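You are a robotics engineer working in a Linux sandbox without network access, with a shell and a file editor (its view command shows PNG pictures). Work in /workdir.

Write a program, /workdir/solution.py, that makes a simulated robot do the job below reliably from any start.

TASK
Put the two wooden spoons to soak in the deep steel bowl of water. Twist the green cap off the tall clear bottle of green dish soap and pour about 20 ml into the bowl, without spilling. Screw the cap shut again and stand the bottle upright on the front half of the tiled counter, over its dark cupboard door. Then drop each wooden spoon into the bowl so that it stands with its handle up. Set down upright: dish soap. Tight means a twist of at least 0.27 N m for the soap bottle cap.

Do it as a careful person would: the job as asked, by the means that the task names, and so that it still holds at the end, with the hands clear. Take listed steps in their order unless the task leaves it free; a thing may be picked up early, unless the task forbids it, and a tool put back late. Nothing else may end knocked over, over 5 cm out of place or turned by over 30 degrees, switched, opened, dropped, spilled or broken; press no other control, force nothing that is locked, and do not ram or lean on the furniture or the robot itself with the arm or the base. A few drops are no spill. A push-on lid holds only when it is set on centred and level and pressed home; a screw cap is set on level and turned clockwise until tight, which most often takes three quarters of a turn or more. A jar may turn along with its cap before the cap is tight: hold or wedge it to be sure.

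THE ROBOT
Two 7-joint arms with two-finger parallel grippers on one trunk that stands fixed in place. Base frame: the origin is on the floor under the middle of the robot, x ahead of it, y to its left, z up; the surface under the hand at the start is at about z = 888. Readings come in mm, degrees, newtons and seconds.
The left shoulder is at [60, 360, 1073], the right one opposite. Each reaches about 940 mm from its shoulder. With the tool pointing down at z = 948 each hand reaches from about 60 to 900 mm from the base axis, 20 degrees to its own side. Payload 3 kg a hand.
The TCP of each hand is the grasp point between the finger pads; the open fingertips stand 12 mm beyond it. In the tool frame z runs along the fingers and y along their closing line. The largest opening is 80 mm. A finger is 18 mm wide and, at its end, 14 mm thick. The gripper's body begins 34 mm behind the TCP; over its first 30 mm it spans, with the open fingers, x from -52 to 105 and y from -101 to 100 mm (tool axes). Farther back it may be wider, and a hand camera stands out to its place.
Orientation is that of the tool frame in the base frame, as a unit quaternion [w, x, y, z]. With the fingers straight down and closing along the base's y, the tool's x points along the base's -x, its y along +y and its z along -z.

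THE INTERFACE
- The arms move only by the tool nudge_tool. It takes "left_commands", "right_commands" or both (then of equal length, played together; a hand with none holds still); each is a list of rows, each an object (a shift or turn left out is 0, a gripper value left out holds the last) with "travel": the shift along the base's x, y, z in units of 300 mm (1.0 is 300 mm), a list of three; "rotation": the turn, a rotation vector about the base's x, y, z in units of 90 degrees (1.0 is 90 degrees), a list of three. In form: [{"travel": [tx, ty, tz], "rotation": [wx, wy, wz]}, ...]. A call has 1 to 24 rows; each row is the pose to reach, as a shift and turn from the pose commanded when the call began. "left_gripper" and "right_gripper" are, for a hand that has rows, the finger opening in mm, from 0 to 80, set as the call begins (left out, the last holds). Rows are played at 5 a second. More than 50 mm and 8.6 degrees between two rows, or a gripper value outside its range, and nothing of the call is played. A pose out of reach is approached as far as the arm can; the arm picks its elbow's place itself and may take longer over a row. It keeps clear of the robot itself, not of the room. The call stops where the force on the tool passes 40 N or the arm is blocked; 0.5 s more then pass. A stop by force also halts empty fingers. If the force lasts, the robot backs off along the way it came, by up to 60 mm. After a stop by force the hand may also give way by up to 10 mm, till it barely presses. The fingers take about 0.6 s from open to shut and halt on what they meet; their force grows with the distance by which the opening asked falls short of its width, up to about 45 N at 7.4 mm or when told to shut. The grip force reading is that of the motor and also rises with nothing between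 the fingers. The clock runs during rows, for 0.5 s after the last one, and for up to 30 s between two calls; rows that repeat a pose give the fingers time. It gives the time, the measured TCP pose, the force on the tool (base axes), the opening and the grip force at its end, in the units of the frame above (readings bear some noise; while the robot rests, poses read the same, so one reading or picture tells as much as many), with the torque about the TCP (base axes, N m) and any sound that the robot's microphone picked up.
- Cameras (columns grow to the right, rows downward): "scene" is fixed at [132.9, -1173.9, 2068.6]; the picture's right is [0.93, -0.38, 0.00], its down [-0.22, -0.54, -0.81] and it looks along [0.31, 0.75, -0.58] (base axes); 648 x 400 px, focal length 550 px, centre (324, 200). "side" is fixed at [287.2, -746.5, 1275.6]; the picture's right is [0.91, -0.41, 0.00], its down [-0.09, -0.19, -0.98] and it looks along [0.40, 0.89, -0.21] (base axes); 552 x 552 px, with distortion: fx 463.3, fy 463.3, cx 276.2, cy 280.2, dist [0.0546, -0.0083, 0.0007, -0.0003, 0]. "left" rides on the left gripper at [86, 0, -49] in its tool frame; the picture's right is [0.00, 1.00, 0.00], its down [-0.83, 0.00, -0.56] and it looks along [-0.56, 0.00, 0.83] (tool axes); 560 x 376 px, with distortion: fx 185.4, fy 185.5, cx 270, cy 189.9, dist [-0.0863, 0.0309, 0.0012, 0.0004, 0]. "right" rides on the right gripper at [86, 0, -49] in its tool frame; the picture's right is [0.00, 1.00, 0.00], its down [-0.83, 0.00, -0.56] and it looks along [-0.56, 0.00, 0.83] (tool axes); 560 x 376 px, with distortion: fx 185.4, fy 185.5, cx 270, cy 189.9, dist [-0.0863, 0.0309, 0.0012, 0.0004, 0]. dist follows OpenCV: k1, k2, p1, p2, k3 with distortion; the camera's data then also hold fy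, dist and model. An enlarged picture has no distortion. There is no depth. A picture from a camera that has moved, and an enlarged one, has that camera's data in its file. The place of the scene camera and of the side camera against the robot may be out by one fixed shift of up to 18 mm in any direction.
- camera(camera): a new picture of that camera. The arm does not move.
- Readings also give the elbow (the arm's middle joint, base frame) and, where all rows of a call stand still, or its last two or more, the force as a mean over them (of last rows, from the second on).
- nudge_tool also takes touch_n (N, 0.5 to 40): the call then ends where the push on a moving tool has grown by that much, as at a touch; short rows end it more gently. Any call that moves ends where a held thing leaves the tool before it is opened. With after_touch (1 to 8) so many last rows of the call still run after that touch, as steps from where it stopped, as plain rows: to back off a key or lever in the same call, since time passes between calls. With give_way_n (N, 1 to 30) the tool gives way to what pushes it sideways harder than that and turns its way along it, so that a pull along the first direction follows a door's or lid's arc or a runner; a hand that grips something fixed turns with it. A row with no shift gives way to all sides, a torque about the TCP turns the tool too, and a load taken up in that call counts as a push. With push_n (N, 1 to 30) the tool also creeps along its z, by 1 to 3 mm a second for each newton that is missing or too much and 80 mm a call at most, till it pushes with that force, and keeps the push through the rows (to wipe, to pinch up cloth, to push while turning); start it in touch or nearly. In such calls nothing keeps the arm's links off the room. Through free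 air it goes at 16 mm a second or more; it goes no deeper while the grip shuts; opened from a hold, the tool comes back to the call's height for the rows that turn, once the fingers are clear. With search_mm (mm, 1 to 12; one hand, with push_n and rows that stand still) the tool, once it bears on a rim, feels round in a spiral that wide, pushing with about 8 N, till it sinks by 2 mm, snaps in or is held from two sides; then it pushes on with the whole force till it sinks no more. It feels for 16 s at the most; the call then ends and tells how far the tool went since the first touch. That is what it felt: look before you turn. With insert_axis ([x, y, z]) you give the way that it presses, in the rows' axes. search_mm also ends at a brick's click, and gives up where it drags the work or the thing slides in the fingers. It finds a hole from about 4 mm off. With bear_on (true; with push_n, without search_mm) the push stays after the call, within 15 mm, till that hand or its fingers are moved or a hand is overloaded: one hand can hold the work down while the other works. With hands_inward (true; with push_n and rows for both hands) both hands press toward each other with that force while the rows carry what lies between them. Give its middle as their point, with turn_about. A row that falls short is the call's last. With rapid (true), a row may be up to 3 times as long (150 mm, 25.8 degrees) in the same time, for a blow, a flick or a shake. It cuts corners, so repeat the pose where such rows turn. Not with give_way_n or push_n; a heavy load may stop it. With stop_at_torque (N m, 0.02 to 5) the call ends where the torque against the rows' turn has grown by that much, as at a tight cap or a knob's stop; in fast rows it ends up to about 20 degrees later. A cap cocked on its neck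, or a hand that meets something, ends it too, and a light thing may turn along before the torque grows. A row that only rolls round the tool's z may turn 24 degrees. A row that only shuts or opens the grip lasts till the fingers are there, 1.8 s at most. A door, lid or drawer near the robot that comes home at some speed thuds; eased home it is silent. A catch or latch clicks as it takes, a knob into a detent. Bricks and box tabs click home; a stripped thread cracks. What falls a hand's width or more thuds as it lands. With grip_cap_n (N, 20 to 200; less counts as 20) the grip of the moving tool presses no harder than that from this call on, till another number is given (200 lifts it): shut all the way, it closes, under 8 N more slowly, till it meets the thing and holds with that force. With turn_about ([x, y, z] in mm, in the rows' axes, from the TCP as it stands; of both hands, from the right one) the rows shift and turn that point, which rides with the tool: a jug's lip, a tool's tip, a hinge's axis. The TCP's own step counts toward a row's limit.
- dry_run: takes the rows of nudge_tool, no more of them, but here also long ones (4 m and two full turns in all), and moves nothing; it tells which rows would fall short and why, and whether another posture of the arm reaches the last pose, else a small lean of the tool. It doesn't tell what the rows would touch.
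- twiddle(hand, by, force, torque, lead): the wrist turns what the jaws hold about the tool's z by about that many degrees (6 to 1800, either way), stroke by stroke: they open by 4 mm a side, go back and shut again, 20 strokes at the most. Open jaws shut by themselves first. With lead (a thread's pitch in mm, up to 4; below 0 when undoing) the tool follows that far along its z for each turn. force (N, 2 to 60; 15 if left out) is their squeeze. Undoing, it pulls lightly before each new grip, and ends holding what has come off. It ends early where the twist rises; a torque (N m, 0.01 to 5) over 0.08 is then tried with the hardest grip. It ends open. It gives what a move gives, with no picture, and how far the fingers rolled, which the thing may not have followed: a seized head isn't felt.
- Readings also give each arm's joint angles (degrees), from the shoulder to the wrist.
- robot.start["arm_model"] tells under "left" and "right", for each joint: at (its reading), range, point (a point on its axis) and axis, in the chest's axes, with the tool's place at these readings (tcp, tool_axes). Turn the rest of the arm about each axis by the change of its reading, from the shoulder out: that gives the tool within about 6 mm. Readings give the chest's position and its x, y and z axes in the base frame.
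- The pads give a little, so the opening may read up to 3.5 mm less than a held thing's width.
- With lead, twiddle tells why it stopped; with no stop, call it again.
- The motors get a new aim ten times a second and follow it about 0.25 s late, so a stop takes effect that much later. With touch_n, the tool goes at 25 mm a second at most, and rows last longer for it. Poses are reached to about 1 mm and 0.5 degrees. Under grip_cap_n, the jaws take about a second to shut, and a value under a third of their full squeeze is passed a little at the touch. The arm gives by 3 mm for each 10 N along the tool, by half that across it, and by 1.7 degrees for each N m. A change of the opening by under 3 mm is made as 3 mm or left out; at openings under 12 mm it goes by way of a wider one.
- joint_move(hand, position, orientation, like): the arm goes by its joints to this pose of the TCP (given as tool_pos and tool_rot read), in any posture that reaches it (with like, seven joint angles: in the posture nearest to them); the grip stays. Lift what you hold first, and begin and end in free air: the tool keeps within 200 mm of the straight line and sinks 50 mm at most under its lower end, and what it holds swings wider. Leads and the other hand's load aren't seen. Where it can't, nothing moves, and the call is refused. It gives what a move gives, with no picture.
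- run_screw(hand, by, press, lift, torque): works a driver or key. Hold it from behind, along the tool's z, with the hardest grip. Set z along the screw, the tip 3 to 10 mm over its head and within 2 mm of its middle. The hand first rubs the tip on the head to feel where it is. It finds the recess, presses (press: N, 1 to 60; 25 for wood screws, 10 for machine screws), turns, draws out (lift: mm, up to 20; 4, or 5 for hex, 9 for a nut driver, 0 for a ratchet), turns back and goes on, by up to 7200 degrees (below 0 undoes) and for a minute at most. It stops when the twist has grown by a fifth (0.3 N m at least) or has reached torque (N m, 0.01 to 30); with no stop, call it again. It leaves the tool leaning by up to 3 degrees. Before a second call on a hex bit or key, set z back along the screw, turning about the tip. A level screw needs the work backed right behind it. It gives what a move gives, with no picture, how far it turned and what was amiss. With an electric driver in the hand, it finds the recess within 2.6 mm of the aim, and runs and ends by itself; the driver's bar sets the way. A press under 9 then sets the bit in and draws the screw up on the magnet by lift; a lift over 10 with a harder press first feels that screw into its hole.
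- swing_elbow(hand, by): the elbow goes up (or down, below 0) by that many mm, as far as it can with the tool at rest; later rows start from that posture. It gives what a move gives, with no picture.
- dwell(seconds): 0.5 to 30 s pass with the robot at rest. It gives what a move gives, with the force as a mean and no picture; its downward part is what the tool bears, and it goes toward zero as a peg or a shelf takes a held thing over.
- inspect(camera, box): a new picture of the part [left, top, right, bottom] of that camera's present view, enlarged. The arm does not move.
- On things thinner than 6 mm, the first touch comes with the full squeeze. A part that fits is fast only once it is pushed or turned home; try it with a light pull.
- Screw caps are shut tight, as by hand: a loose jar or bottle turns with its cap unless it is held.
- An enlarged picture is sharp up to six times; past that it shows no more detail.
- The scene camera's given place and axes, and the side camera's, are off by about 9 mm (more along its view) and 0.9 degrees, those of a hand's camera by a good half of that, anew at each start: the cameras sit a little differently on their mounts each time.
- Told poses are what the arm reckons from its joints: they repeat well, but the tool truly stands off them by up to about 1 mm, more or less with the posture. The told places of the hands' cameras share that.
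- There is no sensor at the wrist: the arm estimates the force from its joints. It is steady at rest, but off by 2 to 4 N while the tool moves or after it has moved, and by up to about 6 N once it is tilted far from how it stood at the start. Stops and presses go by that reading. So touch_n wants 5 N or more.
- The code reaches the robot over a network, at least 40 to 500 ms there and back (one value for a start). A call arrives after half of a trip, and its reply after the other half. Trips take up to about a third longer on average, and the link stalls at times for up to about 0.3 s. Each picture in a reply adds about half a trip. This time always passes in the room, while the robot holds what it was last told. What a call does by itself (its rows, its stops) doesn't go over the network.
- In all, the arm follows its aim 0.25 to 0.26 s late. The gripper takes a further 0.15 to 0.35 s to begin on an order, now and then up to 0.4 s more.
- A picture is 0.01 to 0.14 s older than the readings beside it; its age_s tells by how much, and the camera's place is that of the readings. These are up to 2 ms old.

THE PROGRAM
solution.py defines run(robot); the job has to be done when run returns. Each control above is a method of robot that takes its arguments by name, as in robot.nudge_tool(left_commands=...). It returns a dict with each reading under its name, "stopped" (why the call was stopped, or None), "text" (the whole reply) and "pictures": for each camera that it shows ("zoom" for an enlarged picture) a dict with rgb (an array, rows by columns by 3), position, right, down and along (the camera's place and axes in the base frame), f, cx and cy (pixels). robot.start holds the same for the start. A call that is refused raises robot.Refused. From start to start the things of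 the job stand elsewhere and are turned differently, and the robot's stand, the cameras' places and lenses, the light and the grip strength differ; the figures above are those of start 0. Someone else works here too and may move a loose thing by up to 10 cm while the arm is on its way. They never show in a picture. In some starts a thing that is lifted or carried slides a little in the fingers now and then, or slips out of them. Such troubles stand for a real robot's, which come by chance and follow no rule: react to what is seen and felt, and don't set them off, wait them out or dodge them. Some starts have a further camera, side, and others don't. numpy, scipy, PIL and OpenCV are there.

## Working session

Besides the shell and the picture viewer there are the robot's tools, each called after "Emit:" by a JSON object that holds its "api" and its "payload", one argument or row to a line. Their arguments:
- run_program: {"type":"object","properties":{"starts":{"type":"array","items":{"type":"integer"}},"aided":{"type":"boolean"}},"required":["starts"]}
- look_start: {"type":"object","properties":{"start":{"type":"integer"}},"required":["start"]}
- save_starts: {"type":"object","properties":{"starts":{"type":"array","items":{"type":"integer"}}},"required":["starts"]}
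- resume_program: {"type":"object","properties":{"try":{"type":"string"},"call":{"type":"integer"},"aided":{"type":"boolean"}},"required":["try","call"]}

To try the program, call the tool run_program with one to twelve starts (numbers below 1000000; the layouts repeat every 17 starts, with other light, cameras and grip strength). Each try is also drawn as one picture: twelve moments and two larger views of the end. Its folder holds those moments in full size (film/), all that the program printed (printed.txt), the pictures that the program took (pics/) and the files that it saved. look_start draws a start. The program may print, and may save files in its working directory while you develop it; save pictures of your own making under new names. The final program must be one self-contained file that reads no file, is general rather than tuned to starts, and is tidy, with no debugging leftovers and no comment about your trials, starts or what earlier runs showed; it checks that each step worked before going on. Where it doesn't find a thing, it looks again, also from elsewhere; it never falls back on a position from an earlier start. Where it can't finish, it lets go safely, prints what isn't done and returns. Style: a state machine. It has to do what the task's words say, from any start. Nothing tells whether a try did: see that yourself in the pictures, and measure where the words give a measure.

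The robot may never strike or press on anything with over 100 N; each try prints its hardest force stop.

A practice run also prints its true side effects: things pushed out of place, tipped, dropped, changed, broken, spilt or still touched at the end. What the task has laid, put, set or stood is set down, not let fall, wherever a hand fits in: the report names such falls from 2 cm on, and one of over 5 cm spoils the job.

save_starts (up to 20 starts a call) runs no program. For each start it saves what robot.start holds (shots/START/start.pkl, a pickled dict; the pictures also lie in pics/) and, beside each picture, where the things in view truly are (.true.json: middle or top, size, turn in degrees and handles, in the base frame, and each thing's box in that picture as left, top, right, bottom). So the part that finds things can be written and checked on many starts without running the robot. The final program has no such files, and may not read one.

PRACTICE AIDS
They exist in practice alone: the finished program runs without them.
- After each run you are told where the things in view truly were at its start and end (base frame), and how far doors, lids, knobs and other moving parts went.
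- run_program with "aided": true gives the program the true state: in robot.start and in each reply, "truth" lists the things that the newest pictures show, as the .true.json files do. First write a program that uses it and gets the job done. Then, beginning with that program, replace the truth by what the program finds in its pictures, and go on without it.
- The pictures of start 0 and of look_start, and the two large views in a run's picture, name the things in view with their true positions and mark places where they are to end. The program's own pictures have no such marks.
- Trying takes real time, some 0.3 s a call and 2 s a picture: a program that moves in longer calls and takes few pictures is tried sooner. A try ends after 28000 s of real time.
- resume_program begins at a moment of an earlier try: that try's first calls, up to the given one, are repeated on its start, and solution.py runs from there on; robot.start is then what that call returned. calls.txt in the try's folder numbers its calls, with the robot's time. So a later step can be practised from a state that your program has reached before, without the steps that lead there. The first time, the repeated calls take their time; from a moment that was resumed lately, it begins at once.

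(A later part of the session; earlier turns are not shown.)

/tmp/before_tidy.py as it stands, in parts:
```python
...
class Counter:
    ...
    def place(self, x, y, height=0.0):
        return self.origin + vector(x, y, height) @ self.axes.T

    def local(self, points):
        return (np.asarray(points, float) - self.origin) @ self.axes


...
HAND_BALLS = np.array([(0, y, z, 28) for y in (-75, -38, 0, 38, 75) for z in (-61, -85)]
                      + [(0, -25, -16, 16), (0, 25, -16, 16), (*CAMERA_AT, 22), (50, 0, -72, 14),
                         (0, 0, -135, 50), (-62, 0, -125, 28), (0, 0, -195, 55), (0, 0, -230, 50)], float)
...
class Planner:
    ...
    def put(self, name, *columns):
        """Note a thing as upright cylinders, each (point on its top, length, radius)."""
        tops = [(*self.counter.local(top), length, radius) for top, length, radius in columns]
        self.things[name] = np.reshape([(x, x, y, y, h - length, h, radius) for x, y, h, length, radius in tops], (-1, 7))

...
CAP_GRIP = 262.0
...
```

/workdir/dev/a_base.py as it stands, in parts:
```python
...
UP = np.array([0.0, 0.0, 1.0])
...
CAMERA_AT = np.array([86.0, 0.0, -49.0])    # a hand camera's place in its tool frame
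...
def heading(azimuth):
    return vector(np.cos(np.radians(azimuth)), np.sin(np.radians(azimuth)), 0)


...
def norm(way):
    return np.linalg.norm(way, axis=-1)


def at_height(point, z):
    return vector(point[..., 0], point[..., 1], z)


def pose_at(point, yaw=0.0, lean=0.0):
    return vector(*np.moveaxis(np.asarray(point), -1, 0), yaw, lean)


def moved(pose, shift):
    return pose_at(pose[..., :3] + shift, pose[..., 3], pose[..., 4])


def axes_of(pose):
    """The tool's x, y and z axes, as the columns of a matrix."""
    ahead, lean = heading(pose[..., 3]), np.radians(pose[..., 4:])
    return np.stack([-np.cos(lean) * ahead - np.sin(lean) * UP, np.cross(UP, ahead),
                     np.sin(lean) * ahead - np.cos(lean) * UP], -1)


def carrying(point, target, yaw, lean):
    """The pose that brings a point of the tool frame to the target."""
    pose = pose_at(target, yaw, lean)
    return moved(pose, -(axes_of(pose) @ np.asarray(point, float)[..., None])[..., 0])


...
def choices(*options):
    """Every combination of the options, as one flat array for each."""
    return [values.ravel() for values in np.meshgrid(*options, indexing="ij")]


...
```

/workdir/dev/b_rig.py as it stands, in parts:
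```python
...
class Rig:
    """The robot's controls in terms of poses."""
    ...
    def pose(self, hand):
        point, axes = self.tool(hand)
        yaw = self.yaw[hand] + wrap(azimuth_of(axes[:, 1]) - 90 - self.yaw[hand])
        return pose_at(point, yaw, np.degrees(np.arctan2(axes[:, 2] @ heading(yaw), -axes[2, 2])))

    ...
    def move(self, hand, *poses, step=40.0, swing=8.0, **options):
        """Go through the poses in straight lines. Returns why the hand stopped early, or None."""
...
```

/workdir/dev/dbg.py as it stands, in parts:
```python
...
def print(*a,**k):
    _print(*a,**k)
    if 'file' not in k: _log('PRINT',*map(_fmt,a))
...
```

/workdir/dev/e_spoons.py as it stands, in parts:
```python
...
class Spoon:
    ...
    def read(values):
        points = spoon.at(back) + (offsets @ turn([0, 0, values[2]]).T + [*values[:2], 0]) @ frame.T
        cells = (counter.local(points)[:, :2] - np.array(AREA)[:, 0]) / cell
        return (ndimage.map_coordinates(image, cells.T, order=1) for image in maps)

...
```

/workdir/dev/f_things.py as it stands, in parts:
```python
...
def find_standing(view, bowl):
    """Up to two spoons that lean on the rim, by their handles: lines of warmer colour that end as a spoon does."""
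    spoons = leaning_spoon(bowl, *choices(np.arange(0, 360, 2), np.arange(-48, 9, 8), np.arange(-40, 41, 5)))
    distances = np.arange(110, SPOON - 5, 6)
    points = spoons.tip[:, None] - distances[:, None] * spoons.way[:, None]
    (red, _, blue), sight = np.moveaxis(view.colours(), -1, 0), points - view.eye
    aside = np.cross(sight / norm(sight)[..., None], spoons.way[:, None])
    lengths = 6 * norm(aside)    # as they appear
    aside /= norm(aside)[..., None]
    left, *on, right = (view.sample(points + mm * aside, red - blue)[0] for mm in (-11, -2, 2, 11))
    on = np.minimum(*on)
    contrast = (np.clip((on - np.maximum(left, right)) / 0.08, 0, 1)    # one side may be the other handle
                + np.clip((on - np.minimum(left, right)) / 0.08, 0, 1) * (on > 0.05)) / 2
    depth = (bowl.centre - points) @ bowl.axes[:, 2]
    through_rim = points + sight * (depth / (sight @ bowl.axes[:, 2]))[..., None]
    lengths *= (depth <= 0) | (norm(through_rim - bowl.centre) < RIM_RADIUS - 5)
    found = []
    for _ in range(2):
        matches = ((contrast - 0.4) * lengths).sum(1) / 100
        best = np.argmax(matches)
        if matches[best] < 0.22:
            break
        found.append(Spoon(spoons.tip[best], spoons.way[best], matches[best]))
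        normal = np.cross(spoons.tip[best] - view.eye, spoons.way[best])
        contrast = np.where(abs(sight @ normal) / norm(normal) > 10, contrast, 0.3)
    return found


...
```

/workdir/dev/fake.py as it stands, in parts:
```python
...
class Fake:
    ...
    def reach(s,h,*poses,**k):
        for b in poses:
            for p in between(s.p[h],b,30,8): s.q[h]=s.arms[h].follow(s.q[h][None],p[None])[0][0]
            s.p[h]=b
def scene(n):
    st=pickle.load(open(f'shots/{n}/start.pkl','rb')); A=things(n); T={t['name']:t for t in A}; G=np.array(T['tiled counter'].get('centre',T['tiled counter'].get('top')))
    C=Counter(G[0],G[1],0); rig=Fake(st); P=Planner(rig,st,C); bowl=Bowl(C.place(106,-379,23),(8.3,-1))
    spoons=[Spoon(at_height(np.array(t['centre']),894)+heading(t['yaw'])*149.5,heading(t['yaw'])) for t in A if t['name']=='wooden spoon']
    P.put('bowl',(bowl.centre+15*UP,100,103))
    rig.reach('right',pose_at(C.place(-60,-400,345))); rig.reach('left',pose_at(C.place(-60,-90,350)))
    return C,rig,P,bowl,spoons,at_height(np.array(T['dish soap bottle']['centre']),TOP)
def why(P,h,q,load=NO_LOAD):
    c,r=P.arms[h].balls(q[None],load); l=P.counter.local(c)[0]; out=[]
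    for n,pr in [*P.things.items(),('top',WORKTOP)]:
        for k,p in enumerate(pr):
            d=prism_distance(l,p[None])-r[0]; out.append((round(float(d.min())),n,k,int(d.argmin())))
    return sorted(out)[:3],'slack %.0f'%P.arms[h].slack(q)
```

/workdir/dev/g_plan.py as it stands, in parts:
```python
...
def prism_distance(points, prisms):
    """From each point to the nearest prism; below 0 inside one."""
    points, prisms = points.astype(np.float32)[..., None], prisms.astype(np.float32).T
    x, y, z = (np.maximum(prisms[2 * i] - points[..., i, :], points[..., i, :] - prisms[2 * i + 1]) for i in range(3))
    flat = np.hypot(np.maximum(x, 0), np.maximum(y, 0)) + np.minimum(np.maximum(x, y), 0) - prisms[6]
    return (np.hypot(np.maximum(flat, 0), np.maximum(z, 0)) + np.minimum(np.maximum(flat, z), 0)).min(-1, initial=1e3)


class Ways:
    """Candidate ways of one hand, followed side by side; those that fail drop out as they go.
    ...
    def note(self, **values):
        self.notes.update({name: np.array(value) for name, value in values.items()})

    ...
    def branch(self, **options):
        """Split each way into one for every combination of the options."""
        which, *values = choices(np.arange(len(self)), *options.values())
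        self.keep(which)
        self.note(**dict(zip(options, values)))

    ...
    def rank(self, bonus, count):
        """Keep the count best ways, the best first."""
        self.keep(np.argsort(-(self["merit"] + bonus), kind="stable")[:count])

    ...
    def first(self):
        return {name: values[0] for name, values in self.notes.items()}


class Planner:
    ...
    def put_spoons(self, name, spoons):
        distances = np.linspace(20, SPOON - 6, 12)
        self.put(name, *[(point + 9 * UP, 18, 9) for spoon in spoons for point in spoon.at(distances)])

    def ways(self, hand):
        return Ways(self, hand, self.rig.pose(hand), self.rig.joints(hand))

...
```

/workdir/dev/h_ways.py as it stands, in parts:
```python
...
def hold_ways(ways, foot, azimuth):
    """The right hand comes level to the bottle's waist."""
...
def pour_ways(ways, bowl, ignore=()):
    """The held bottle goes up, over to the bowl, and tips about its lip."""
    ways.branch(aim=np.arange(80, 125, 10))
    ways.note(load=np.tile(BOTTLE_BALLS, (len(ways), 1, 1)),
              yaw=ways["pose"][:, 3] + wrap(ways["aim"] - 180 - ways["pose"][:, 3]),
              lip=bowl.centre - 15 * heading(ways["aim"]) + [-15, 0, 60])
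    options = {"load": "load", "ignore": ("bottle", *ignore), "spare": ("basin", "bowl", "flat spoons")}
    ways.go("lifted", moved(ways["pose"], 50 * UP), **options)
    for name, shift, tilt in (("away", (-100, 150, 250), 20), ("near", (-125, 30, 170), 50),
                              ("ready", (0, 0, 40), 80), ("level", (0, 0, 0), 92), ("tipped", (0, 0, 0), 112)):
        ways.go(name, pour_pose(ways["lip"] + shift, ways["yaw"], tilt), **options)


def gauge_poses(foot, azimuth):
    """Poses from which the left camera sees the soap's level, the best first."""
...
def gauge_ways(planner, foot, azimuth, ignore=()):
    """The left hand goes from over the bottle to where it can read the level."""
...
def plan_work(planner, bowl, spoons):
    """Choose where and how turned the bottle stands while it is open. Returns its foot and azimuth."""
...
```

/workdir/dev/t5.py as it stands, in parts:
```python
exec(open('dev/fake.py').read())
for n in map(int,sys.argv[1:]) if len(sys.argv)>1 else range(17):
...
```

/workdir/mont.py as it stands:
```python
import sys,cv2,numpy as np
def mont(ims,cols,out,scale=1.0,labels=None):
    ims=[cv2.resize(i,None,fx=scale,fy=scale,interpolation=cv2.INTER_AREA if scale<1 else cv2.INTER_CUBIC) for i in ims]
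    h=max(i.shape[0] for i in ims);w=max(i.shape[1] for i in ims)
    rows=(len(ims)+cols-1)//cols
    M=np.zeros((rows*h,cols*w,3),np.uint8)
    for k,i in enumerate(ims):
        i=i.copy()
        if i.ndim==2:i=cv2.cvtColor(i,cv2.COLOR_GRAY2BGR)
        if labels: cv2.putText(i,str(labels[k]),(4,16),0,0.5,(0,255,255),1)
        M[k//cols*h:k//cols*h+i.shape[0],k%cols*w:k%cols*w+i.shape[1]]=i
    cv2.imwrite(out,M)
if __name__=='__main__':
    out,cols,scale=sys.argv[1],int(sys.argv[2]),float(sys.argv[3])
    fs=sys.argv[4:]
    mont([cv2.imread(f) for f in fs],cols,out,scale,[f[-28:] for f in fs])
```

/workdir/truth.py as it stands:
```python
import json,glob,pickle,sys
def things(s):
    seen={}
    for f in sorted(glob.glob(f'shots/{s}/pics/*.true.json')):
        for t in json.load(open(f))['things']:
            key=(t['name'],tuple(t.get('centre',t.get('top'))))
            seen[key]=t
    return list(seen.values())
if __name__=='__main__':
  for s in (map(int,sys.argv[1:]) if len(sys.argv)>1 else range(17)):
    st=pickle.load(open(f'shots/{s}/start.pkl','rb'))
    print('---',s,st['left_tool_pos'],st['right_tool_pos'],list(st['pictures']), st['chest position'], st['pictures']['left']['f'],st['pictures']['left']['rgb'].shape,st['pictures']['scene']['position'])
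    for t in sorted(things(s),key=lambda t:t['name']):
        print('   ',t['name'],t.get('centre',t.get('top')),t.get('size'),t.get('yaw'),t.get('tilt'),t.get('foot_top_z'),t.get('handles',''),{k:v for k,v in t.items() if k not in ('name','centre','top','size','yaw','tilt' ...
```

```bash
cd /workdir && cat > /tmp/p9.py <<'E'
exec(open('dev/fake.py').read())
C,rig,P,bowl,spoons,B=scene(52009); P.put_spoons('flat spoons',spoons)
rig.q['left']=np.array([16.8, -33.4, 2.6, 151.2, 1.8, 58.3, -2.6]); rig.p['left']=np.array([413.5, 234.8, 1075.3, -20.75, 3.8])
rig.q['right']=np.array([20.9, 27.9, 26.1, 116.3, 135.7, 53.0, 15.9]); rig.p['right']=np.array([490.3, 196.4, 988.0, -101.0, -90.0])
go=Ways.go
def go2(self,name,*a,**k):
    n=len(self); go(self,name,*a,**k); print('  ',name,n,'->',len(self),self['merit'].round(2)[:6])
Ways.go=go2
for ig in ((),('other hand',)):
    w=P.ways('right'); pour_ways(w,bowl,ig); print(ig,len(w))
print(why(P,'right',rig.q['right']))
for dz,dx,dy in ((115,0,0),(115,-60,60),(225,-100,165)):
    q0,p0=rig.q['left'].copy(),rig.p['left'].copy()
    rig.reach('left',moved(p0,[dx,dy,dz])); print(dz,dx,dy,why(P,'left',rig.q['left']))
    w=P.ways('right'); pour_ways(w,bowl); print(len(w))
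    rig.q['left'],rig.p['left']=q0,p0
E
python3 /tmp/p9.py
```

```text
   lifted 5 -> 0 []
   away 0 -> 0 []
   near 0 -> 0 []
   ready 0 -> 0 []
   level 0 -> 0 []
   tipped 0 -> 0 []
() 0
   lifted 5 -> 5 [1. 1. 1. 1. 1.]
   away 5 -> 5 [0.2 0.6 1.  1.  1. ]
   near 5 -> 5 [0.1 0.5 1.  1.  1. ]
   ready 5 -> 5 [0.1 0.5 1.  1.  0.7]
   level 5 -> 5 [0.1 0.5 1.  1.  0.7]
   tipped 5 -> 5 [0.1 0.4 0.7 1.  0.7]
('other hand',) 5
([(10, 'top', 0, 23), (41, 'basin', 0, 25), (73, 'furniture', 7, 19)], 'slack 28')
115 0 0 ([(29, 'furniture', 2, 17), (83, 'furniture', 1, 16), (147, 'furniture', 7, 19)], 'slack 38')
   lifted 5 -> 5 [1. 1. 1. 1. 1.]
   away 5 -> 5 [0.2 0.6 1.  1.  1. ]
   near 5 -> 5 [0.1 0.5 1.  1.  1. ]
   ready 5 -> 5 [0.1 0.5 1.  1.  0.7]
   level 5 -> 5 [0.1 0.5 1.  1.  0.7]
   tipped 5 -> 5 [0.1 0.4 0.7 1.  0.7]
5
115 -60 60 ([(68, 'furniture', 2, 17), (123, 'furniture', 1, 23), (126, 'furniture', 3, 19)], 'slack 29')
   lifted 5 -> 5 [1. 1. 1. 1. 1.]
   away 5 -> 5 [0.2 0.6 1.  1.  1. ]
   near 5 -> 5 [0.1 0.5 1.  1.  1. ]
   ready 5 -> 5 [0.1 0.5 1.  1.  0.7]
   level 5 -> 5 [0.1 0.5 1.  1.  0.7]
   tipped 5 -> 5 [0.1 0.4 0.7 1.  0.7]
5
225 -100 165 ([(78, 'furniture', 2, 23), (153, 'furniture', 1, 23), (227, 'furniture', 3, 19)], 'slack 46')
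   lifted 5 -> 5 [1. 1. 1. 1. 1.]
   away 5 -> 5 [0.2 0.6 1.  1.  1. ]
   near 5 -> 5 [0.1 0.5 1.  1.  1. ]
   ready 5 -> 5 [0.1 0.5 1.  1.  0.7]
   level 5 -> 5 [0.1 0.5 1.  1.  0.7]
   tipped 5 -> 5 [0.1 0.4 0.7 1.  0.7]
5
```

```bash
cd /workdir && python3 -c "
import os
print([n for n in sorted(map(int,os.listdir('shots'))) if n%17==6])"; grep -h -A1 'plan_work' runs/03[0-4]*start6/log.txt runs/03[0-4]*start1026/log.txt | cut -c1-200; cat > /tmp/p10.py <<'E'
exec(open('dev/fake.py').read())
for n in map(int,sys.argv[1:]):
    C,rig,P,bowl,spoons,B=scene(n); P.put_spoons('flat spoons',spoons); P.put("bottle", (B + 215 * UP, 215, 40), (B + 280 * UP, 70, 22)); foot,az=plan_work(P,bowl,spoons)
    P.put("bottle", (foot + 215 * UP, 215, 40), (foot + 280 * UP, 70, 22))
    g=gauge_ways(P,foot,az,("other hand","bottle")).first()
    print(n,n%17,C.origin[:2],C.local(foot)[:2],az,'index',g['index'],'merit %.2f'%g['merit'],g['gauge'],why(P,'left',g['joints']),g['joints'].round())
print(P.arms['left'].range)
E
python3 /tmp/p10.py 0 1 2 3 4 5 6 7 8 9 10 11 12 13 14 15 16 31014 52009
```

```text
[6, 31014, 52009]
    plan_work ([504.9 225.  888. ], 80) 2.0s
===== place_bottle 25
--
    plan_work ([504.5 224.1 888. ], 80) 5.2s
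===== place_bottle 25
0 0 [630. 200.] [30. 50.] 80 index 3 merit 0.89 [ 548.2  290.7 1006.4  -20.    20. ] ([(36, 'furniture', 3, 16), (48, 'bottle', 0, 23), (53, 'bottle', 1, 23)], 'slack 26') [  4. -11.   4. 148.  12.  24. -22.]
1 1 [630. 250.] [10. 70.] 80 index 3 merit 0.70 [ 528.2  360.7 1006.4  -20.    20. ] ([(27, 'furniture', 3, 16), (48, 'bottle', 0, 23), (53, 'bottle', 1, 23)], 'slack 22') [  3. -15.  -4. 152.  14.  25. -33.]
2 2 [680. 150.] [-10.  90.] 90 index 3 merit 0.90 [ 552.9  260.7 1006.4  -10.    20. ] ([(48, 'bottle', 0, 23), (53, 'bottle', 1, 23), (58, 'furniture', 3, 16)], 'slack 27') [  7. -10.   4. 147.   0.  22.   1.]
3 3 [680. 250.] [-30.  50.] 80 index 3 merit 0.79 [ 538.2  340.7 1006.4  -20.    20. ] ([(48, 'bottle', 0, 23), (53, 'bottle', 1, 23), (70, 'furniture', 3, 16)], 'slack 24') [  0. -13.   2. 150.  16.  25. -31.]
4 4 [730. 250.] [-70.  70.] 70 index 3 merit 1.00 [ 557.   379.5 1006.4  -30.    20. ] ([(48, 'bottle', 0, 23), (53, 'bottle', 1, 23), (69, 'furniture', 3, 16)], 'slack 29') [  4. -10.  -7. 145.  20.  29. -50.]
5 5 [680. 200.] [-30.  70.] 70 index 2 merit 0.81 [ 548.   328.9 1016.7  -30.    26. ] ([(34, 'furniture', 3, 16), (65, 'bottle', 0, 23), (67, 'bottle', 1, 23)], 'slack 24') [ 10. -13.  -6. 150.  27.  22. -50.]
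6 6 [430. 150.] [70. 50.] 80 index 27 merit 0.60 [ 420.6  228.9 1035.   -20.     4. ] ([(-19, 'bottle', 1, 23), (21, 'bottle', 0, 12), (53, 'furniture', 3, 16)], 'slack 20') [ 15. -29.   5. 154.   3.  51.  -2.]
7 7 [630. 150.] [30. 50.] 80 index 3 merit 0.96 [ 548.2  240.7 1006.4  -20.    20. ] ([(36, 'furniture', 3, 16), (48, 'bottle', 0, 23), (53, 'bottle', 1, 23)], 'slack 27') [  7. -10.   7. 147.   8.  23. -13.]
8 8 [680. 150.] [-10.  90.] 90 index 3 merit 0.90 [ 552.9  260.7 1006.4  -10.    20. ] ([(48, 'bottle', 0, 23), (53, 'bottle', 1, 23), (58, 'furniture', 3, 16)], 'slack 27') [  7. -10.   5. 147.   1.  23.   1.]
9 9 [680. 200.] [-10.  90.] 90 index 3 merit 0.89 [ 552.9  310.7 1006.4  -10.    20. ] ([(48, 'bottle', 0, 23), (53, 'bottle', 1, 23), (58, 'furniture', 3, 16)], 'slack 26') [  1. -11.   5. 148.   6.  23.  -9.]
10 10 [630. 250.] [10. 70.] 90 index 3 merit 0.61 [ 522.9  340.7 1006.4  -10.    20. ] ([(48, 'bottle', 0, 23), (53, 'bottle', 1, 23), (55, 'furniture', 3, 16)], 'slack 20') [  3. -16.  -0. 154.   6.  23. -13.]
11 11 [730. 200.] [-50.  90.] 80 index 3 merit 1.00 [ 568.2  330.7 1006.4  -20.    20. ] ([(48, 'bottle', 0, 23), (53, 'bottle', 1, 23), (70, 'furniture', 3, 16)], 'slack 29') [  1.  -8.   2. 145.  14.  25. -29.]
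12 12 [680. 250.] [-10.  70.] 80 index 3 merit 0.97 [ 558.2  360.7 1006.4  -20.    20. ] ([(42, 'furniture', 3, 16), (48, 'bottle', 0, 23), (53, 'bottle', 1, 23)], 'slack 27') [  0. -10.  -1. 147.  16.  25. -34.]
13 13 [630. 200.] [30. 50.] 80 index 3 merit 0.89 [ 548.2  290.7 1006.4  -20.    20. ] ([(36, 'furniture', 3, 16), (48, 'bottle', 0, 23), (53, 'bottle', 1, 23)], 'slack 26') [  7. -11.   1. 148.  11.  23. -21.]
14 14 [730. 150.] [-70.  90.] 90 index 3 merit 0.86 [ 542.9  260.7 1006.4  -10.    20. ] ([(48, 'bottle', 0, 23), (53, 'bottle', 1, 23), (113, 'furniture', 3, 16)], 'slack 25') [  1. -11.  11. 149.   4.  22.  -1.]
15 15 [680. 250.] [-10.  70.] 80 index 3 merit 0.97 [ 558.2  360.7 1006.4  -20.    20. ] ([(42, 'furniture', 3, 16), (48, 'bottle', 0, 23), (53, 'bottle', 1, 23)], 'slack 27') [  1. -10.  -2. 147.  16.  25. -33.]
16 16 [630. 200.] [-30.  90.] 70 index 4 merit 0.60 [ 486.1  403.9 1041.7  -45.    26. ] ([(25, 'furniture', 3, 16), (111, 'bottle', 1, 23), (114, 'bottle', 0, 19)], 'slack 20') [ 11. -27. -22. 154.  19.  37. -69.]
31014 6 [430. 150.] [70. 50.] 80 index 27 merit 0.60 [ 420.6  228.9 1035.   -20.     4. ] ([(-19, 'bottle', 1, 23), (21, 'bottle', 0, 12), (53, 'furniture', 3, 16)], 'slack 20') [ 14. -29.   6. 154.   4.  51.  -3.]
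52009 6 [430. 150.] [70. 50.] 80 index 27 merit 0.60 [ 420.6  228.9 1035.   -20.     4. ] ([(-19, 'bottle', 1, 23), (21, 'bottle', 0, 12), (53, 'furniture', 3, 16)], 'slack 20') [ 17. -29.   3. 154.   2.  51.  -1.]
[[-164.  164.]
 [ -99.   99.]
 [-164.  164.]
 [   6.  174.]
 [-164.  164.]
 [ -33.  179.]
 [-209.  119.]]
```

```bash
cd /workdir && grep -H 'find_soap' runs/03[0-4]*start6/log.txt runs/03[0-4]*start1026/log.txt runs/03[0-4]*start1027/log.txt runs/03[0-4]*start1025/log.txt| cut -c1-200; cat > /tmp/p11.py <<'E'
exec(open('dev/fake.py').read())
C,rig,P,bowl,spoons,B=scene(52009); P.put_spoons('flat spoons',spoons)
for fx,fy,az in ((70,50,80),(70,50,90),(70,10,80),(70,10,90),(70,-30,80),(90,50,80),(90,10,80),(70,10,70),(70,-30,70),(70,-30,60)):
    foot=C.place(fx,fy); P.put("bottle", (foot + 215 * UP, 215, 40), (foot + 262 * UP, 50, 15))
    rise,aside,dist,aim=choices((30,38,46),(-10,0,10,25,40),(300,275,250),(0,6,12)); yaw=az-90-aside; sl=np.radians(rise)[:,None]
    poses=carrying(CAMERA_AT,foot+dist[:,None]*(np.sin(sl)*UP-np.cos(sl)*heading(yaw))+10*UP,yaw,56-rise-aim)
    w=P.ways('left'); ig=('other hand','bottle'); w.go("above", pose_at(foot + (CAP_GRIP + 60) * UP, -45), ignore=ig)
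    w.branch(index=np.arange(len(poses))); w.note(gauge=poses[w['index']])
    w.go("aside", pose_at(at_height(w["gauge"], foot[2] + CAP_GRIP + 40), w["gauge"][:,3]), ignore=ig); w.go('gauge',w['gauge'],ignore=('other hand',))
    w.rank(0,7); r=P.ways('right'); hold_ways(r,foot[None],[az]); pour_ways(r,bowl,('other hand',))
    print(fx,fy,az,'right %.2f'%r['merit'].max(initial=0),[(int(rise[i]),int(aside[i]),int(dist[i]),int(aim[i]),round(float(m),2)) for i,m in zip(w['index'],w['merit'])])
E
python3 /tmp/p11.py
```

```text
runs/030_start6/log.txt:    find_soap (59.29, 0.21) 0.1s
runs/030_start6/log.txt:    find_soap (59.02, 0.22) 0.1s
runs/030_start6/log.txt:    find_soap (59.88, 0.18) 0.0s
runs/030_start6/log.txt:    find_soap (37.83, 0.30) 0.0s
runs/032_start1026/log.txt:    find_soap (60.47, 0.49, 0.21) 0.0s
runs/032_start1026/log.txt:    find_soap (61.45, 0.66, 0.23) 0.1s
runs/032_start1026/log.txt:    find_soap (61.28, 0.89, 0.20) 0.1s
runs/032_start1026/log.txt:    find_soap (42.05, 1.85, 0.30) 0.0s
runs/032_start1027/log.txt:    find_soap (59.63, -0.45, 0.16) 0.1s
runs/032_start1027/log.txt:    find_soap (60.22, -0.25, 0.16) 0.0s
runs/032_start1027/log.txt:    find_soap (59.83, -0.50, 0.22) 0.0s
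runs/032_start1027/log.txt:    find_soap (42.00, -0.51, 0.20) 0.0s
runs/032_start1025/log.txt:    find_soap (58.07, -0.61, 0.16) 0.1s
runs/032_start1025/log.txt:    find_soap (59.27, -0.73, 0.21) 0.1s
runs/032_start1025/log.txt:    find_soap (60.02, -0.90, 0.22) 0.0s
runs/032_start1025/log.txt:    find_soap (40.57, -1.37, 0.25) 0.0s
70 50 80 right 0.72 [(46, -10, 300, 12, 0.7), (46, 0, 300, 12, 0.66), (46, 10, 300, 12, 0.65), (46, -10, 300, 6, 0.61), (46, 0, 300, 6, 0.55), (46, 10, 300, 6, 0.52), (46, -10, 275, 0, 0.51)]
70 50 90 right 0.27 [(46, -10, 300, 6, 0.71), (46, -10, 300, 12, 0.7), (46, 0, 300, 12, 0.7), (46, 10, 300, 12, 0.66), (46, -10, 300, 0, 0.62), (46, -10, 275, 0, 0.61), (46, 0, 300, 6, 0.61)]
70 10 80 right 0.28 [(46, -10, 300, 6, 0.76), (46, -10, 300, 12, 0.7), (46, 0, 300, 12, 0.7), (46, 10, 300, 12, 0.7), (46, 25, 300, 12, 0.7), (46, 0, 300, 6, 0.68), (46, 40, 275, 0, 0.68)]
70 10 90 right 0.07 [(46, -10, 300, 6, 0.88), (46, -10, 300, 0, 0.79), (46, -10, 275, 0, 0.79), (46, 0, 300, 6, 0.76), (46, 0, 300, 12, 0.7), (46, 10, 300, 12, 0.7), (46, 25, 300, 12, 0.7)]
70 -30 80 right 0.05 [(46, -10, 300, 6, 0.94), (46, 40, 300, 6, 0.86), (46, -10, 275, 0, 0.85), (46, 0, 300, 6, 0.84), (46, -10, 300, 0, 0.84), (46, 10, 300, 6, 0.78), (46, 25, 300, 6, 0.78)]
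90 50 80 right 0.51 [(46, -10, 300, 6, 0.74), (46, -10, 300, 12, 0.7), (46, 0, 300, 12, 0.7), (46, 0, 300, 6, 0.68), (46, -10, 275, 0, 0.64), (46, -10, 300, 0, 0.62), (46, 0, 275, 0, 0.58)]
90 10 80 right 0.20 [(46, -10, 300, 6, 0.89), (46, 0, 300, 6, 0.81), (46, 25, 300, 6, 0.8), (46, -10, 275, 0, 0.8), (46, -10, 300, 0, 0.77), (46, 10, 300, 6, 0.77), (46, 0, 275, 0, 0.71)]
70 10 70 right 0.51 [(46, -10, 300, 12, 0.7), (46, 0, 300, 12, 0.7), (46, 10, 300, 12, 0.7), (46, -10, 300, 6, 0.68), (46, 25, 300, 6, 0.68), (46, 10, 300, 6, 0.64), (46, 0, 300, 6, 0.64)]
70 -30 70 right 0.60 [(46, 40, 300, 6, 0.93), (46, 40, 300, 0, 0.88), (46, -10, 300, 6, 0.84), (46, 25, 300, 6, 0.82), (46, 0, 300, 6, 0.78), (46, 10, 300, 6, 0.77), (46, -10, 275, 0, 0.75)]
70 -30 60 right 0.00 [(46, 25, 300, 6, 0.91), (46, 25, 275, 0, 0.83), (46, 25, 300, 0, 0.81), (46, 10, 300, 6, 0.79), (46, -10, 300, 6, 0.78), (46, 0, 300, 6, 0.77), (46, -10, 300, 12, 0.7)]
```

```bash
cd /workdir && cat runs/037_start31015/printed.txt | head; awk '{printf "%s:%s@%d ", $1, substr($4,1,3), $2}' runs/037_start31015/calls.txt | cut -c400-3200; echo; cat runs/037_start31014/printed.txt
```

```text
close bottle: the cap does not find the neck
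shift spoon: the right hand did not arrive (stopped in row 6 (right hand): the held thing left the tool; the commanded pose is now the measured one)
Done, with 21 ml of soap.
ud@71 43:nud@74 44:ins@74 45:nud@76 46:ins@77 47:nud@79 48:nud@81 49:ins@81 50:nud@83 51:nud@85 52:ins@86 53:nud@88 54:twi@111 55:ins@112 56:nud@114 57:nud@119 58:nud@120 59:nud@121 60:dwe@123 61:ins@124 62:nud@125 63:dwe@128 64:ins@128 65:nud@130 66:dwe@132 67:ins@132 68:nud@137 69:nud@139 70:ins@139 71:nud@142 72:ins@142 73:nud@147 74:nud@152 75:nud@154 76:ins@154 77:nud@160 78:ins@160 79:nud@165 80:nud@166 81:nud@168 82:ins@168 83:nud@170 84:dwe@172 85:ins@173 86:nud@178 87:nud@179 88:nud@181 89:nud@183 90:nud@184 91:nud@186 92:nud@188 93:nud@189 94:nud@191 95:nud@192 96:nud@193 97:nud@195 98:nud@197 99:nud@198 100:nud@199 101:nud@201 102:nud@202 103:nud@204 104:nud@205 105:nud@207 106:nud@208 107:nud@210 108:nud@211 109:nud@213 110:nud@214 111:nud@216 112:nud@217 113:nud@219 114:nud@220 115:nud@222 116:nud@223 117:nud@225 118:nud@226 119:nud@228 120:nud@229 121:nud@231 122:nud@233 123:nud@234 124:nud@235 125:nud@237 126:nud@238 127:nud@240 128:nud@241 129:nud@242 130:nud@244 131:nud@246 132:nud@247 133:nud@249 134:nud@250 135:nud@252 136:nud@253 137:nud@255 138:nud@256 139:nud@258 140:nud@259 141:nud@261 142:nud@263 143:nud@264 144:nud@266 145:nud@267 146:nud@269 147:nud@270 148:nud@272 149:nud@273 150:nud@275 151:nud@277 152:nud@278 153:nud@279 154:nud@281 155:nud@283 156:nud@284 157:nud@286 158:nud@287 159:nud@288 160:nud@290 161:nud@292 162:nud@293 163:nud@295 164:nud@296 165:nud@297 166:nud@299 167:nud@300 168:nud@302 169:nud@303 170:nud@305 171:nud@306 172:nud@308 173:nud@309 174:nud@310 175:nud@312 176:nud@313 177:nud@314 178:nud@316 179:nud@317 180:nud@319 181:nud@320 182:nud@322 183:nud@323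 184:nud@325 185:nud@327 186:nud@328 187:nud@329 188:nud@331 189:nud@332 190:nud@334 191:nud@336 192:nud@337 193:nud@339 194:nud@340 195:nud@342 196:nud@343 197:nud@345 198:nud@350 199:nud@351 200:nud@356 201:nud@358 202:nud@360 203:twi@378 204:nud@380 205:nud@381 206:nud@383 207:nud@385 208:nud@387 209:nud@389 210:nud@393 211:ins@394 212:nud@396 213:nud@398 214:ins@398 215:nud@401 216:nud@402 217:nud@403 218:nud@405 219:nud@407 220:nud@409 221:nud@411 222:nud@413 223:ins@413 224:nud@419 225:nud@420 226:nud@423 227:joi@424 228:cam@424 229:cam@425 230:ins@426 231:ins@426 232:ins@427 233:ins@427 234:ins@428 235:nud@434 236:nud@438 237:nud@450 238:ins@450 239:nud@452 240:ins@453 241:nud@455 242:nud@457 243:nud@459 244:nud@464 245:nud@468 246:nud@476 247:nud@478 248:nud@480 249:nud@482 250:nud@484 251:nud@489 252:nud@491 253:nud@495 254:cam@495 255:cam@495 256:ins@496 257:ins@497 258:ins@497 259:ins@498 260:ins@498 261:nud@505 262:nud@509 263:nud@520 264:nud@522 265:ins@522 266:nud@524 267:ins@525 268:nud@528 269:nud@530 270:nud@531 271:nud@533 272:nud@535 273:nud@537 274:nud@542 275:nud@544 276:joi@546 277:nud@550 278:cam@551 279:cam@551 280:ins@552 281:ins

choose spoon: no hand can get at a spoon
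soak spoon: the right hand did not arrive (stopped in row 9 (right hand): the held thing left the tool; the commanded pose is now the measured one)
Done, with 19 ml of soap.
```

Emit:
{"api": "resume_program", "payload": {
  "try": "037_start31015",
  "call": 88,
  "aided": true
}}

```text
start 31015: the program ran to its end; ended at 183 s after 1 calls; force stops 0; side effects: dish soap is still touched; dish soap/cap is still touched; picture: runs/043_start31015/film.png
truly, at the start (base frame, mm): dish soap bottle middle [642.0, 167.0, 1019.0], turned 137.0 degrees; mixer bowl middle [738.0, -237.0, 835.0], turned -90.0 degrees; tiled counter top [630.0, 150.0, 888.0], turned -90.0 degrees; wooden spoon middle [533.0, -175.0, 896.0], turned 70.0 degrees; wooden spoon middle [823.0, 0.0, 896.0], turned 178.0 degrees; soap bottle cap middle [642.0, 167.0, 1148.0], turned 137.0 degrees; bottle cap middle [821.0, 268.0, 1118.0], turned -90.0 degrees
truly, at the end (base frame, mm): dish soap bottle middle [654.0, 202.0, 1019.0], turned 81.0 degrees; mixer bowl middle [735.0, -238.0, 835.0], turned -88.0 degrees; tiled counter top [630.0, 150.0, 888.0], turned -90.0 degrees; wooden spoon middle [533.0, -175.0, 896.0], turned 70.0 degrees; wooden spoon middle [823.0, 0.0, 896.0], turned 178.0 degrees; soap bottle cap middle [652.0, 203.0, 1148.0], turned 33.0 degrees; bottle cap middle [821.0, 268.0, 1118.0], turned -90.0 degrees; almond milk bottle middle [821.0, 268.0, 1000.0], turned -90.0 degrees; hand gel bottle middle [908.0, 164.0, 980.0], turned -50.0 degrees; hand soap pump middle [973.0, 223.0, 1157.0], slid to -0.0 (shut 0.0, open 13.0); hand soap bottle middle [974.0, 228.0, 1008.0], turned 170.0 degrees; bottle brush middle [974.0, 298.0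, 1052.0], turned -90.0 degrees; small jar middle [974.0, 298.0, 953.0], turned -90.0 degrees; small water jug middle [711.0, 568.0, 915.0], turned 60.0 degrees; hand sink hot tap middle [879.0, -159.0, 947.0], turned to 0.0 degrees (shut 0.0, open 90.0); frozen hash brown middle [900.0, 530.0, 876.0], turned -10.0 degrees
truly, parts that move: hand sink cold tap turns from 0 (shut) to 90 (open) degrees: 0 at the start, 0 to 0 on the way, 0 at the end; hand sink hot tap turns from 0 (shut) to 90 (open) degrees: 0 at the start, 0 to 0 on the way, 0 at the end; hand soap pump slides from 0 (shut) to 13 (open) mm: -0 at the start, -0 to -0 on the way, -0 at the end; microwave timer dial turns from 0 (shut) to 300 (open) degrees: 0 at the start, 0 to 0 on the way, 0 at the end
left [ 652.2  203.7 1148.9   85.4   -0.2] 30.4 [-0.9, -0.9, 1.2]
right [652.8 195.5 987.9 -98.7 -89.8] 38.7 [1.3, 1.7, -0.2]
[('r bowl', [735.0, -238.0, 835.0], -88.0, 9), (' spoon', [533.0, -175.0, 896.0], 70.0, 0), (' spoon', [823.0, 0.0, 896.0], 178.0, 0)]
left [11.8, 9.2, 3.2, 95.2, -0.4, 75.5, 100.5] [652.2, 203.7, 1148.9, 85.37992478937548, -0.1619325025606375]
right [18.1, 46.2, 23.3, 86.3, 111.8, 48.7, 35.0] [652.8, 195.5, 987.9, -98.65673784040008, -89.83298638712799]
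```

Emit:
{"api": "resume_program", "payload": {
  "try": "037_start31015",
  "call": 202,
  "aided": true
}}

```text
start 31015: the program ran to its end; ended at 360 s after 1 calls; force stops 0; side effects: dish soap is still touched; dish soap/cap is still touched; picture: runs/044_start31015/film.png
truly, at the start (base frame, mm): dish soap bottle middle [642.0, 167.0, 1019.0], turned 137.0 degrees; mixer bowl middle [738.0, -237.0, 835.0], turned -90.0 degrees; tiled counter top [630.0, 150.0, 888.0], turned -90.0 degrees; wooden spoon middle [533.0, -175.0, 896.0], turned 70.0 degrees; wooden spoon middle [823.0, 0.0, 896.0], turned 178.0 degrees; soap bottle cap middle [642.0, 167.0, 1148.0], turned 137.0 degrees; bottle cap middle [821.0, 268.0, 1118.0], turned -90.0 degrees
truly, at the end (base frame, mm): dish soap bottle middle [653.0, 202.0, 1019.0], turned 81.0 degrees; mixer bowl middle [735.0, -238.0, 835.0], turned -88.0 degrees; wooden spoon middle [533.0, -175.0, 896.0], turned 70.0 degrees; wooden spoon middle [823.0, 0.0, 896.0], turned 178.0 degrees; soap bottle cap middle [653.0, 202.0, 1151.0], turned 33.0 degrees; bottle cap middle [821.0, 268.0, 1118.0], turned -90.0 degrees; almond milk bottle middle [821.0, 268.0, 1000.0], turned -90.0 degrees; hand gel bottle middle [908.0, 164.0, 980.0], turned -50.0 degrees; hand soap pump middle [973.0, 223.0, 1157.0], slid to -0.0 (shut 0.0, open 13.0); hand soap bottle middle [974.0, 228.0, 1008.0], turned 170.0 degrees; bottle brush middle [974.0, 298.0, 1052.0], turned -90.0 degrees; small jar middle [974.0, 298.0, 953.0], turned -90.0 degrees; small water jug middle [711.0, 568.0, 915.0], turned 60.0 degrees; hand sink hot tap middle [879.0, -159.0, 947.0], turned to 0.0 degrees (shut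 0.0, open 90.0)
truly, parts that move: hand soap pump slides from 0 (shut) to 13 (open) mm: -0 at the start, -0 to -0 on the way, -0 at the end; hand sink hot tap turns from 0 (shut) to 90 (open) degrees: 0 at the start, 0 to 0 on the way, 0 at the end
left [ 653.1  202.9 1152.3   85.4   -0.6] 30.4 [-0.2, 0.6, 1.0]
right [652.5 195.3 987.8 -98.5 -90. ] 38.7 [2.1, 1.3, 0.7]
[('r bowl', [735.0, -238.0, 835.0], -88.0, 9), (' spoon', [533.0, -175.0, 896.0], 70.0, 0), (' spoon', [823.0, 0.0, 896.0], 178.0, 0)]
left [10.5, 9.2, 4.5, 94.8, -0.2, 75.7, 100.4] [653.1, 202.9, 1152.3, 85.38096783016022, -0.6411966103223521]
right [17.9, 46.2, 23.5, 86.4, 111.9, 49.0, 34.7] [652.5, 195.3, 987.8, -98.4812484125281, -90.0]
```

```bash
cd /workdir && cat dev/a_base.py dev/b_rig.py > /tmp/head.py && cat /tmp/head.py - > solution.py <<'E'


def run(robot):
    rig = Rig(robot); rig.yaw["left"] = 85.0
    np.set_printoptions(precision=1, suppress=True)
    RING = heading(np.arange(0, 360, 5))
    seat = pose_at([652.2, 203.7, 1153.3], 85.4)
    def show(tag):
        r = robot.camera(camera="scene")
        print(tag, rig.pose("left") - seat, rig.now["left_ft_force"], rig.now["right_ft_force"], (rig.now["stopped"] or "")[:25],
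              [(t.get("centre"), t.get("tilt")) for t in r.get("truth", []) if t["name"] in ("dish soap bottle", "soap bottle cap")])
    show("start")
    for shift in (*RING[::12] * 3.3, np.zeros(3), np.array([0.9, -0.8, 0])):
        rig.shift("left", (seat[2] + 16 - rig.pose("left")[2]) * UP, step=8)
        rig.reach("left", moved(seat, shift + 16 * UP), step=15)
        rig.move("left", moved(seat, shift - 4 * UP), touch_n=6, step=4)
        show(shift[:2])
    for shift in (np.zeros(3), np.array([0.9, -0.8, 0])):
        rig.shift("left", (seat[2] + 45 - rig.pose("left")[2]) * UP, step=8)
        rig.reach("left", moved(seat, shift + 16 * UP), step=15)
        rig.move("left", moved(seat, shift - 4 * UP), touch_n=6, step=4)
        show(shift[:2])
E
```

```text
(no output)
```

Emit:
{"api": "resume_program", "payload": {
  "try": "037_start31015",
  "call": 88,
  "aided": true
}}

```text
start 31015: the program ran to its end; ended at 237 s after 41 calls; force stops 0; side effects: dish soap is still touched; dish soap/cap is still touched; picture: runs/045_start31015/film.png
truly, at the start (base frame, mm): dish soap bottle middle [642.0, 167.0, 1019.0], turned 137.0 degrees; mixer bowl middle [738.0, -237.0, 835.0], turned -90.0 degrees; tiled counter top [630.0, 150.0, 888.0], turned -90.0 degrees; wooden spoon middle [533.0, -175.0, 896.0], turned 70.0 degrees; wooden spoon middle [823.0, 0.0, 896.0], turned 178.0 degrees; soap bottle cap middle [642.0, 167.0, 1148.0], turned 137.0 degrees; bottle cap middle [821.0, 268.0, 1118.0], turned -90.0 degrees
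truly, at the end (base frame, mm): dish soap bottle middle [653.0, 202.0, 1019.0], turned 81.0 degrees; mixer bowl middle [735.0, -238.0, 835.0], turned -88.0 degrees; wooden spoon middle [533.0, -175.0, 896.0], turned 70.0 degrees; wooden spoon middle [823.0, 0.0, 896.0], turned 178.0 degrees; soap bottle cap middle [652.0, 202.0, 1151.0], turned 33.0 degrees; bottle cap middle [821.0, 268.0, 1118.0], turned -90.0 degrees; almond milk bottle middle [821.0, 268.0, 1000.0], turned -90.0 degrees; hand gel bottle middle [908.0, 164.0, 980.0], turned -50.0 degrees; hand soap pump middle [973.0, 223.0, 1157.0], slid to -0.0 (shut 0.0, open 13.0); hand soap bottle middle [974.0, 228.0, 1008.0], turned 170.0 degrees; bottle brush middle [974.0, 298.0, 1052.0], turned -90.0 degrees; small jar middle [974.0, 298.0, 953.0], turned -90.0 degrees; small water jug middle [711.0, 568.0, 915.0], turned 60.0 degrees; hand sink hot tap middle [879.0, -159.0, 947.0], turned to 0.0 degrees (shut 0.0, open 90.0)
truly, parts that move: hand soap pump slides from 0 (shut) to 13 (open) mm: -0 at the start, -0 to -0 on the way, -0 at the end; hand sink hot tap turns from 0 (shut) to 90 (open) degrees: 0 at the start, 0 to 0 on the way, 0 at the end
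start [ 0.   0.  -4.4 -0.  -0.2] [-0.9, -0.9, 1.2] [1.3, 1.7, -0.2]  [([654.0, 202.0, 1019.0], 1), ([652.0, 203.0, 1148.0], 1)]
[3.3 0. ] [ 2.9 -1.2 -0.8 -0.  -0.6] [-0.8, -1.5, -1.1] [0.3, 0.7, 0.8] stopped in row 7 (left ha [([654.0, 202.0, 1019.0], 0), ([655.0, 202.0, 1151.0], 0)]
[1.7 2.9] [ 1.9  1.9  6.7 -0.   0.1] [0.0, 0.5, -0.8] [2.8, 0.7, 1.6] stopped in row 4 (left ha [([654.0, 202.0, 1019.0], 0), ([654.0, 205.0, 1159.0], 1)]
[-1.6  2.9] [-2.   2.3  6.6 -0.  -0.1] [-0.7, -0.2, 0.1] [1.1, 0.1, 2.1] stopped in row 6 (left ha [([654.0, 202.0, 1019.0], 0), ([650.0, 206.0, 1159.0], 0)]
[-3.3  0. ] [-3.3 -0.3  6.5 -0.  -0.1] [-2.2, 0.5, 0.6] [0.6, -0.4, 1.6] stopped in row 5 (left ha [([654.0, 202.0, 1019.0], 0), ([649.0, 203.0, 1159.0], 0)]
[-1.7 -2.9] [-1.  -3.1  6.3 -0.2  0.3] [-0.4, 0.2, 0.2] [1.0, 0.4, 2.3] stopped in row 5 (left ha [([654.0, 202.0, 1019.0], 0), ([651.0, 200.0, 1158.0], 1)]
[ 1.7 -2.9] [ 2.  -3.2  6.3 -0.2  0.1] [0.1, -0.3, 0.7] [1.5, -0.1, 2.7] stopped in row 5 (left ha [([654.0, 202.0, 1019.0], 0), ([654.0, 200.0, 1158.0], 1)]
[0. 0.] [ 0.  -0.5 -4.2  0.1 -0.1] [-3.2, -0.4, -2.6] [1.6, 0.0, 2.8]  [([654.0, 202.0, 1019.0], 0), ([652.0, 203.0, 1148.0], 0)]
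[ 0.9 -0.8] [ 1.2 -0.8 -1.  -0.2 -0.1] [-2.8, 0.3, 3.9] [1.2, 1.8, 1.9]  [([654.0, 203.0, 1019.0], 0), ([653.0, 203.0, 1151.0], 0)]
[0. 0.] [ 0.6 -0.5 -0.7  0.1 -0.2] [0.1, -0.3, 0.1] [2.6, 0.4, 2.1] stopped in row 6 (left ha [([653.0, 202.0, 1019.0], 0), ([653.0, 203.0, 1151.0], 0)]
[ 0.9 -0.8] [ 0.4 -1.  -0.8  0.1  0.2] [1.7, -0.6, 0.7] [2.0, 2.1, 3.0] stopped in row 7 (left ha [([653.0, 203.0, 1019.0], 0), ([652.0, 202.0, 1151.0], 0)]
```

```bash
cd /workdir && cat > /tmp/p12.py <<'E'
exec(open('dev/load.py').read())
poses=gauge_poses(np.zeros(3),90.0); rise,aside,dist,aim=choices((30, 38, 46), (10, 25, 40), (300, 250), (0, 6))
B=np.array([(0,0,0,0,0,215,40),(0,0,0,0,210,262,15)],float)
for i,p in enumerate(poses):
    if aside[i]!=10: continue
    r=[(prism_distance(moved(p,dz*UP)[:3]+HAND_BALLS[:,:3]@axes_of(p).T,B)-HAND_BALLS[:,3]).min() for dz in (0,20,40,80,120)]
    print(i,rise[i],dist[i],aim[i],np.round(r), 'tcp',norm(p[:2]).round())
E
python3 /tmp/p12.py
```

```text
0 30 300 0 [114. 114. 114. 118. 133.] tcp 161.0
1 30 300 6 [ 98. 110. 114. 116. 128.] tcp 162.0
2 30 250 0 [65. 71. 71. 72. 84.] tcp 118.0
3 30 250 6 [48. 61. 67. 71. 79.] tcp 119.0
12 38 300 0 [ 88.  91.  92. 104. 124.] tcp 139.0
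13 38 300 6 [ 72.  81.  92. 101. 121.] tcp 142.0
14 38 250 0 [40. 48. 52. 56. 77.] tcp 100.0
15 38 250 6 [26. 32. 43. 54. 72.] tcp 103.0
24 46 300 0 [ 61.  66.  71.  93. 109.] tcp 115.0
25 46 300 6 [ 43.  59.  70.  89. 106.] tcp 119.0
26 46 250 0 [11. 27. 31. 44. 62.] tcp 80.0
27 46 250 6 [-7. 10. 28. 41. 61.] tcp 84.0
```

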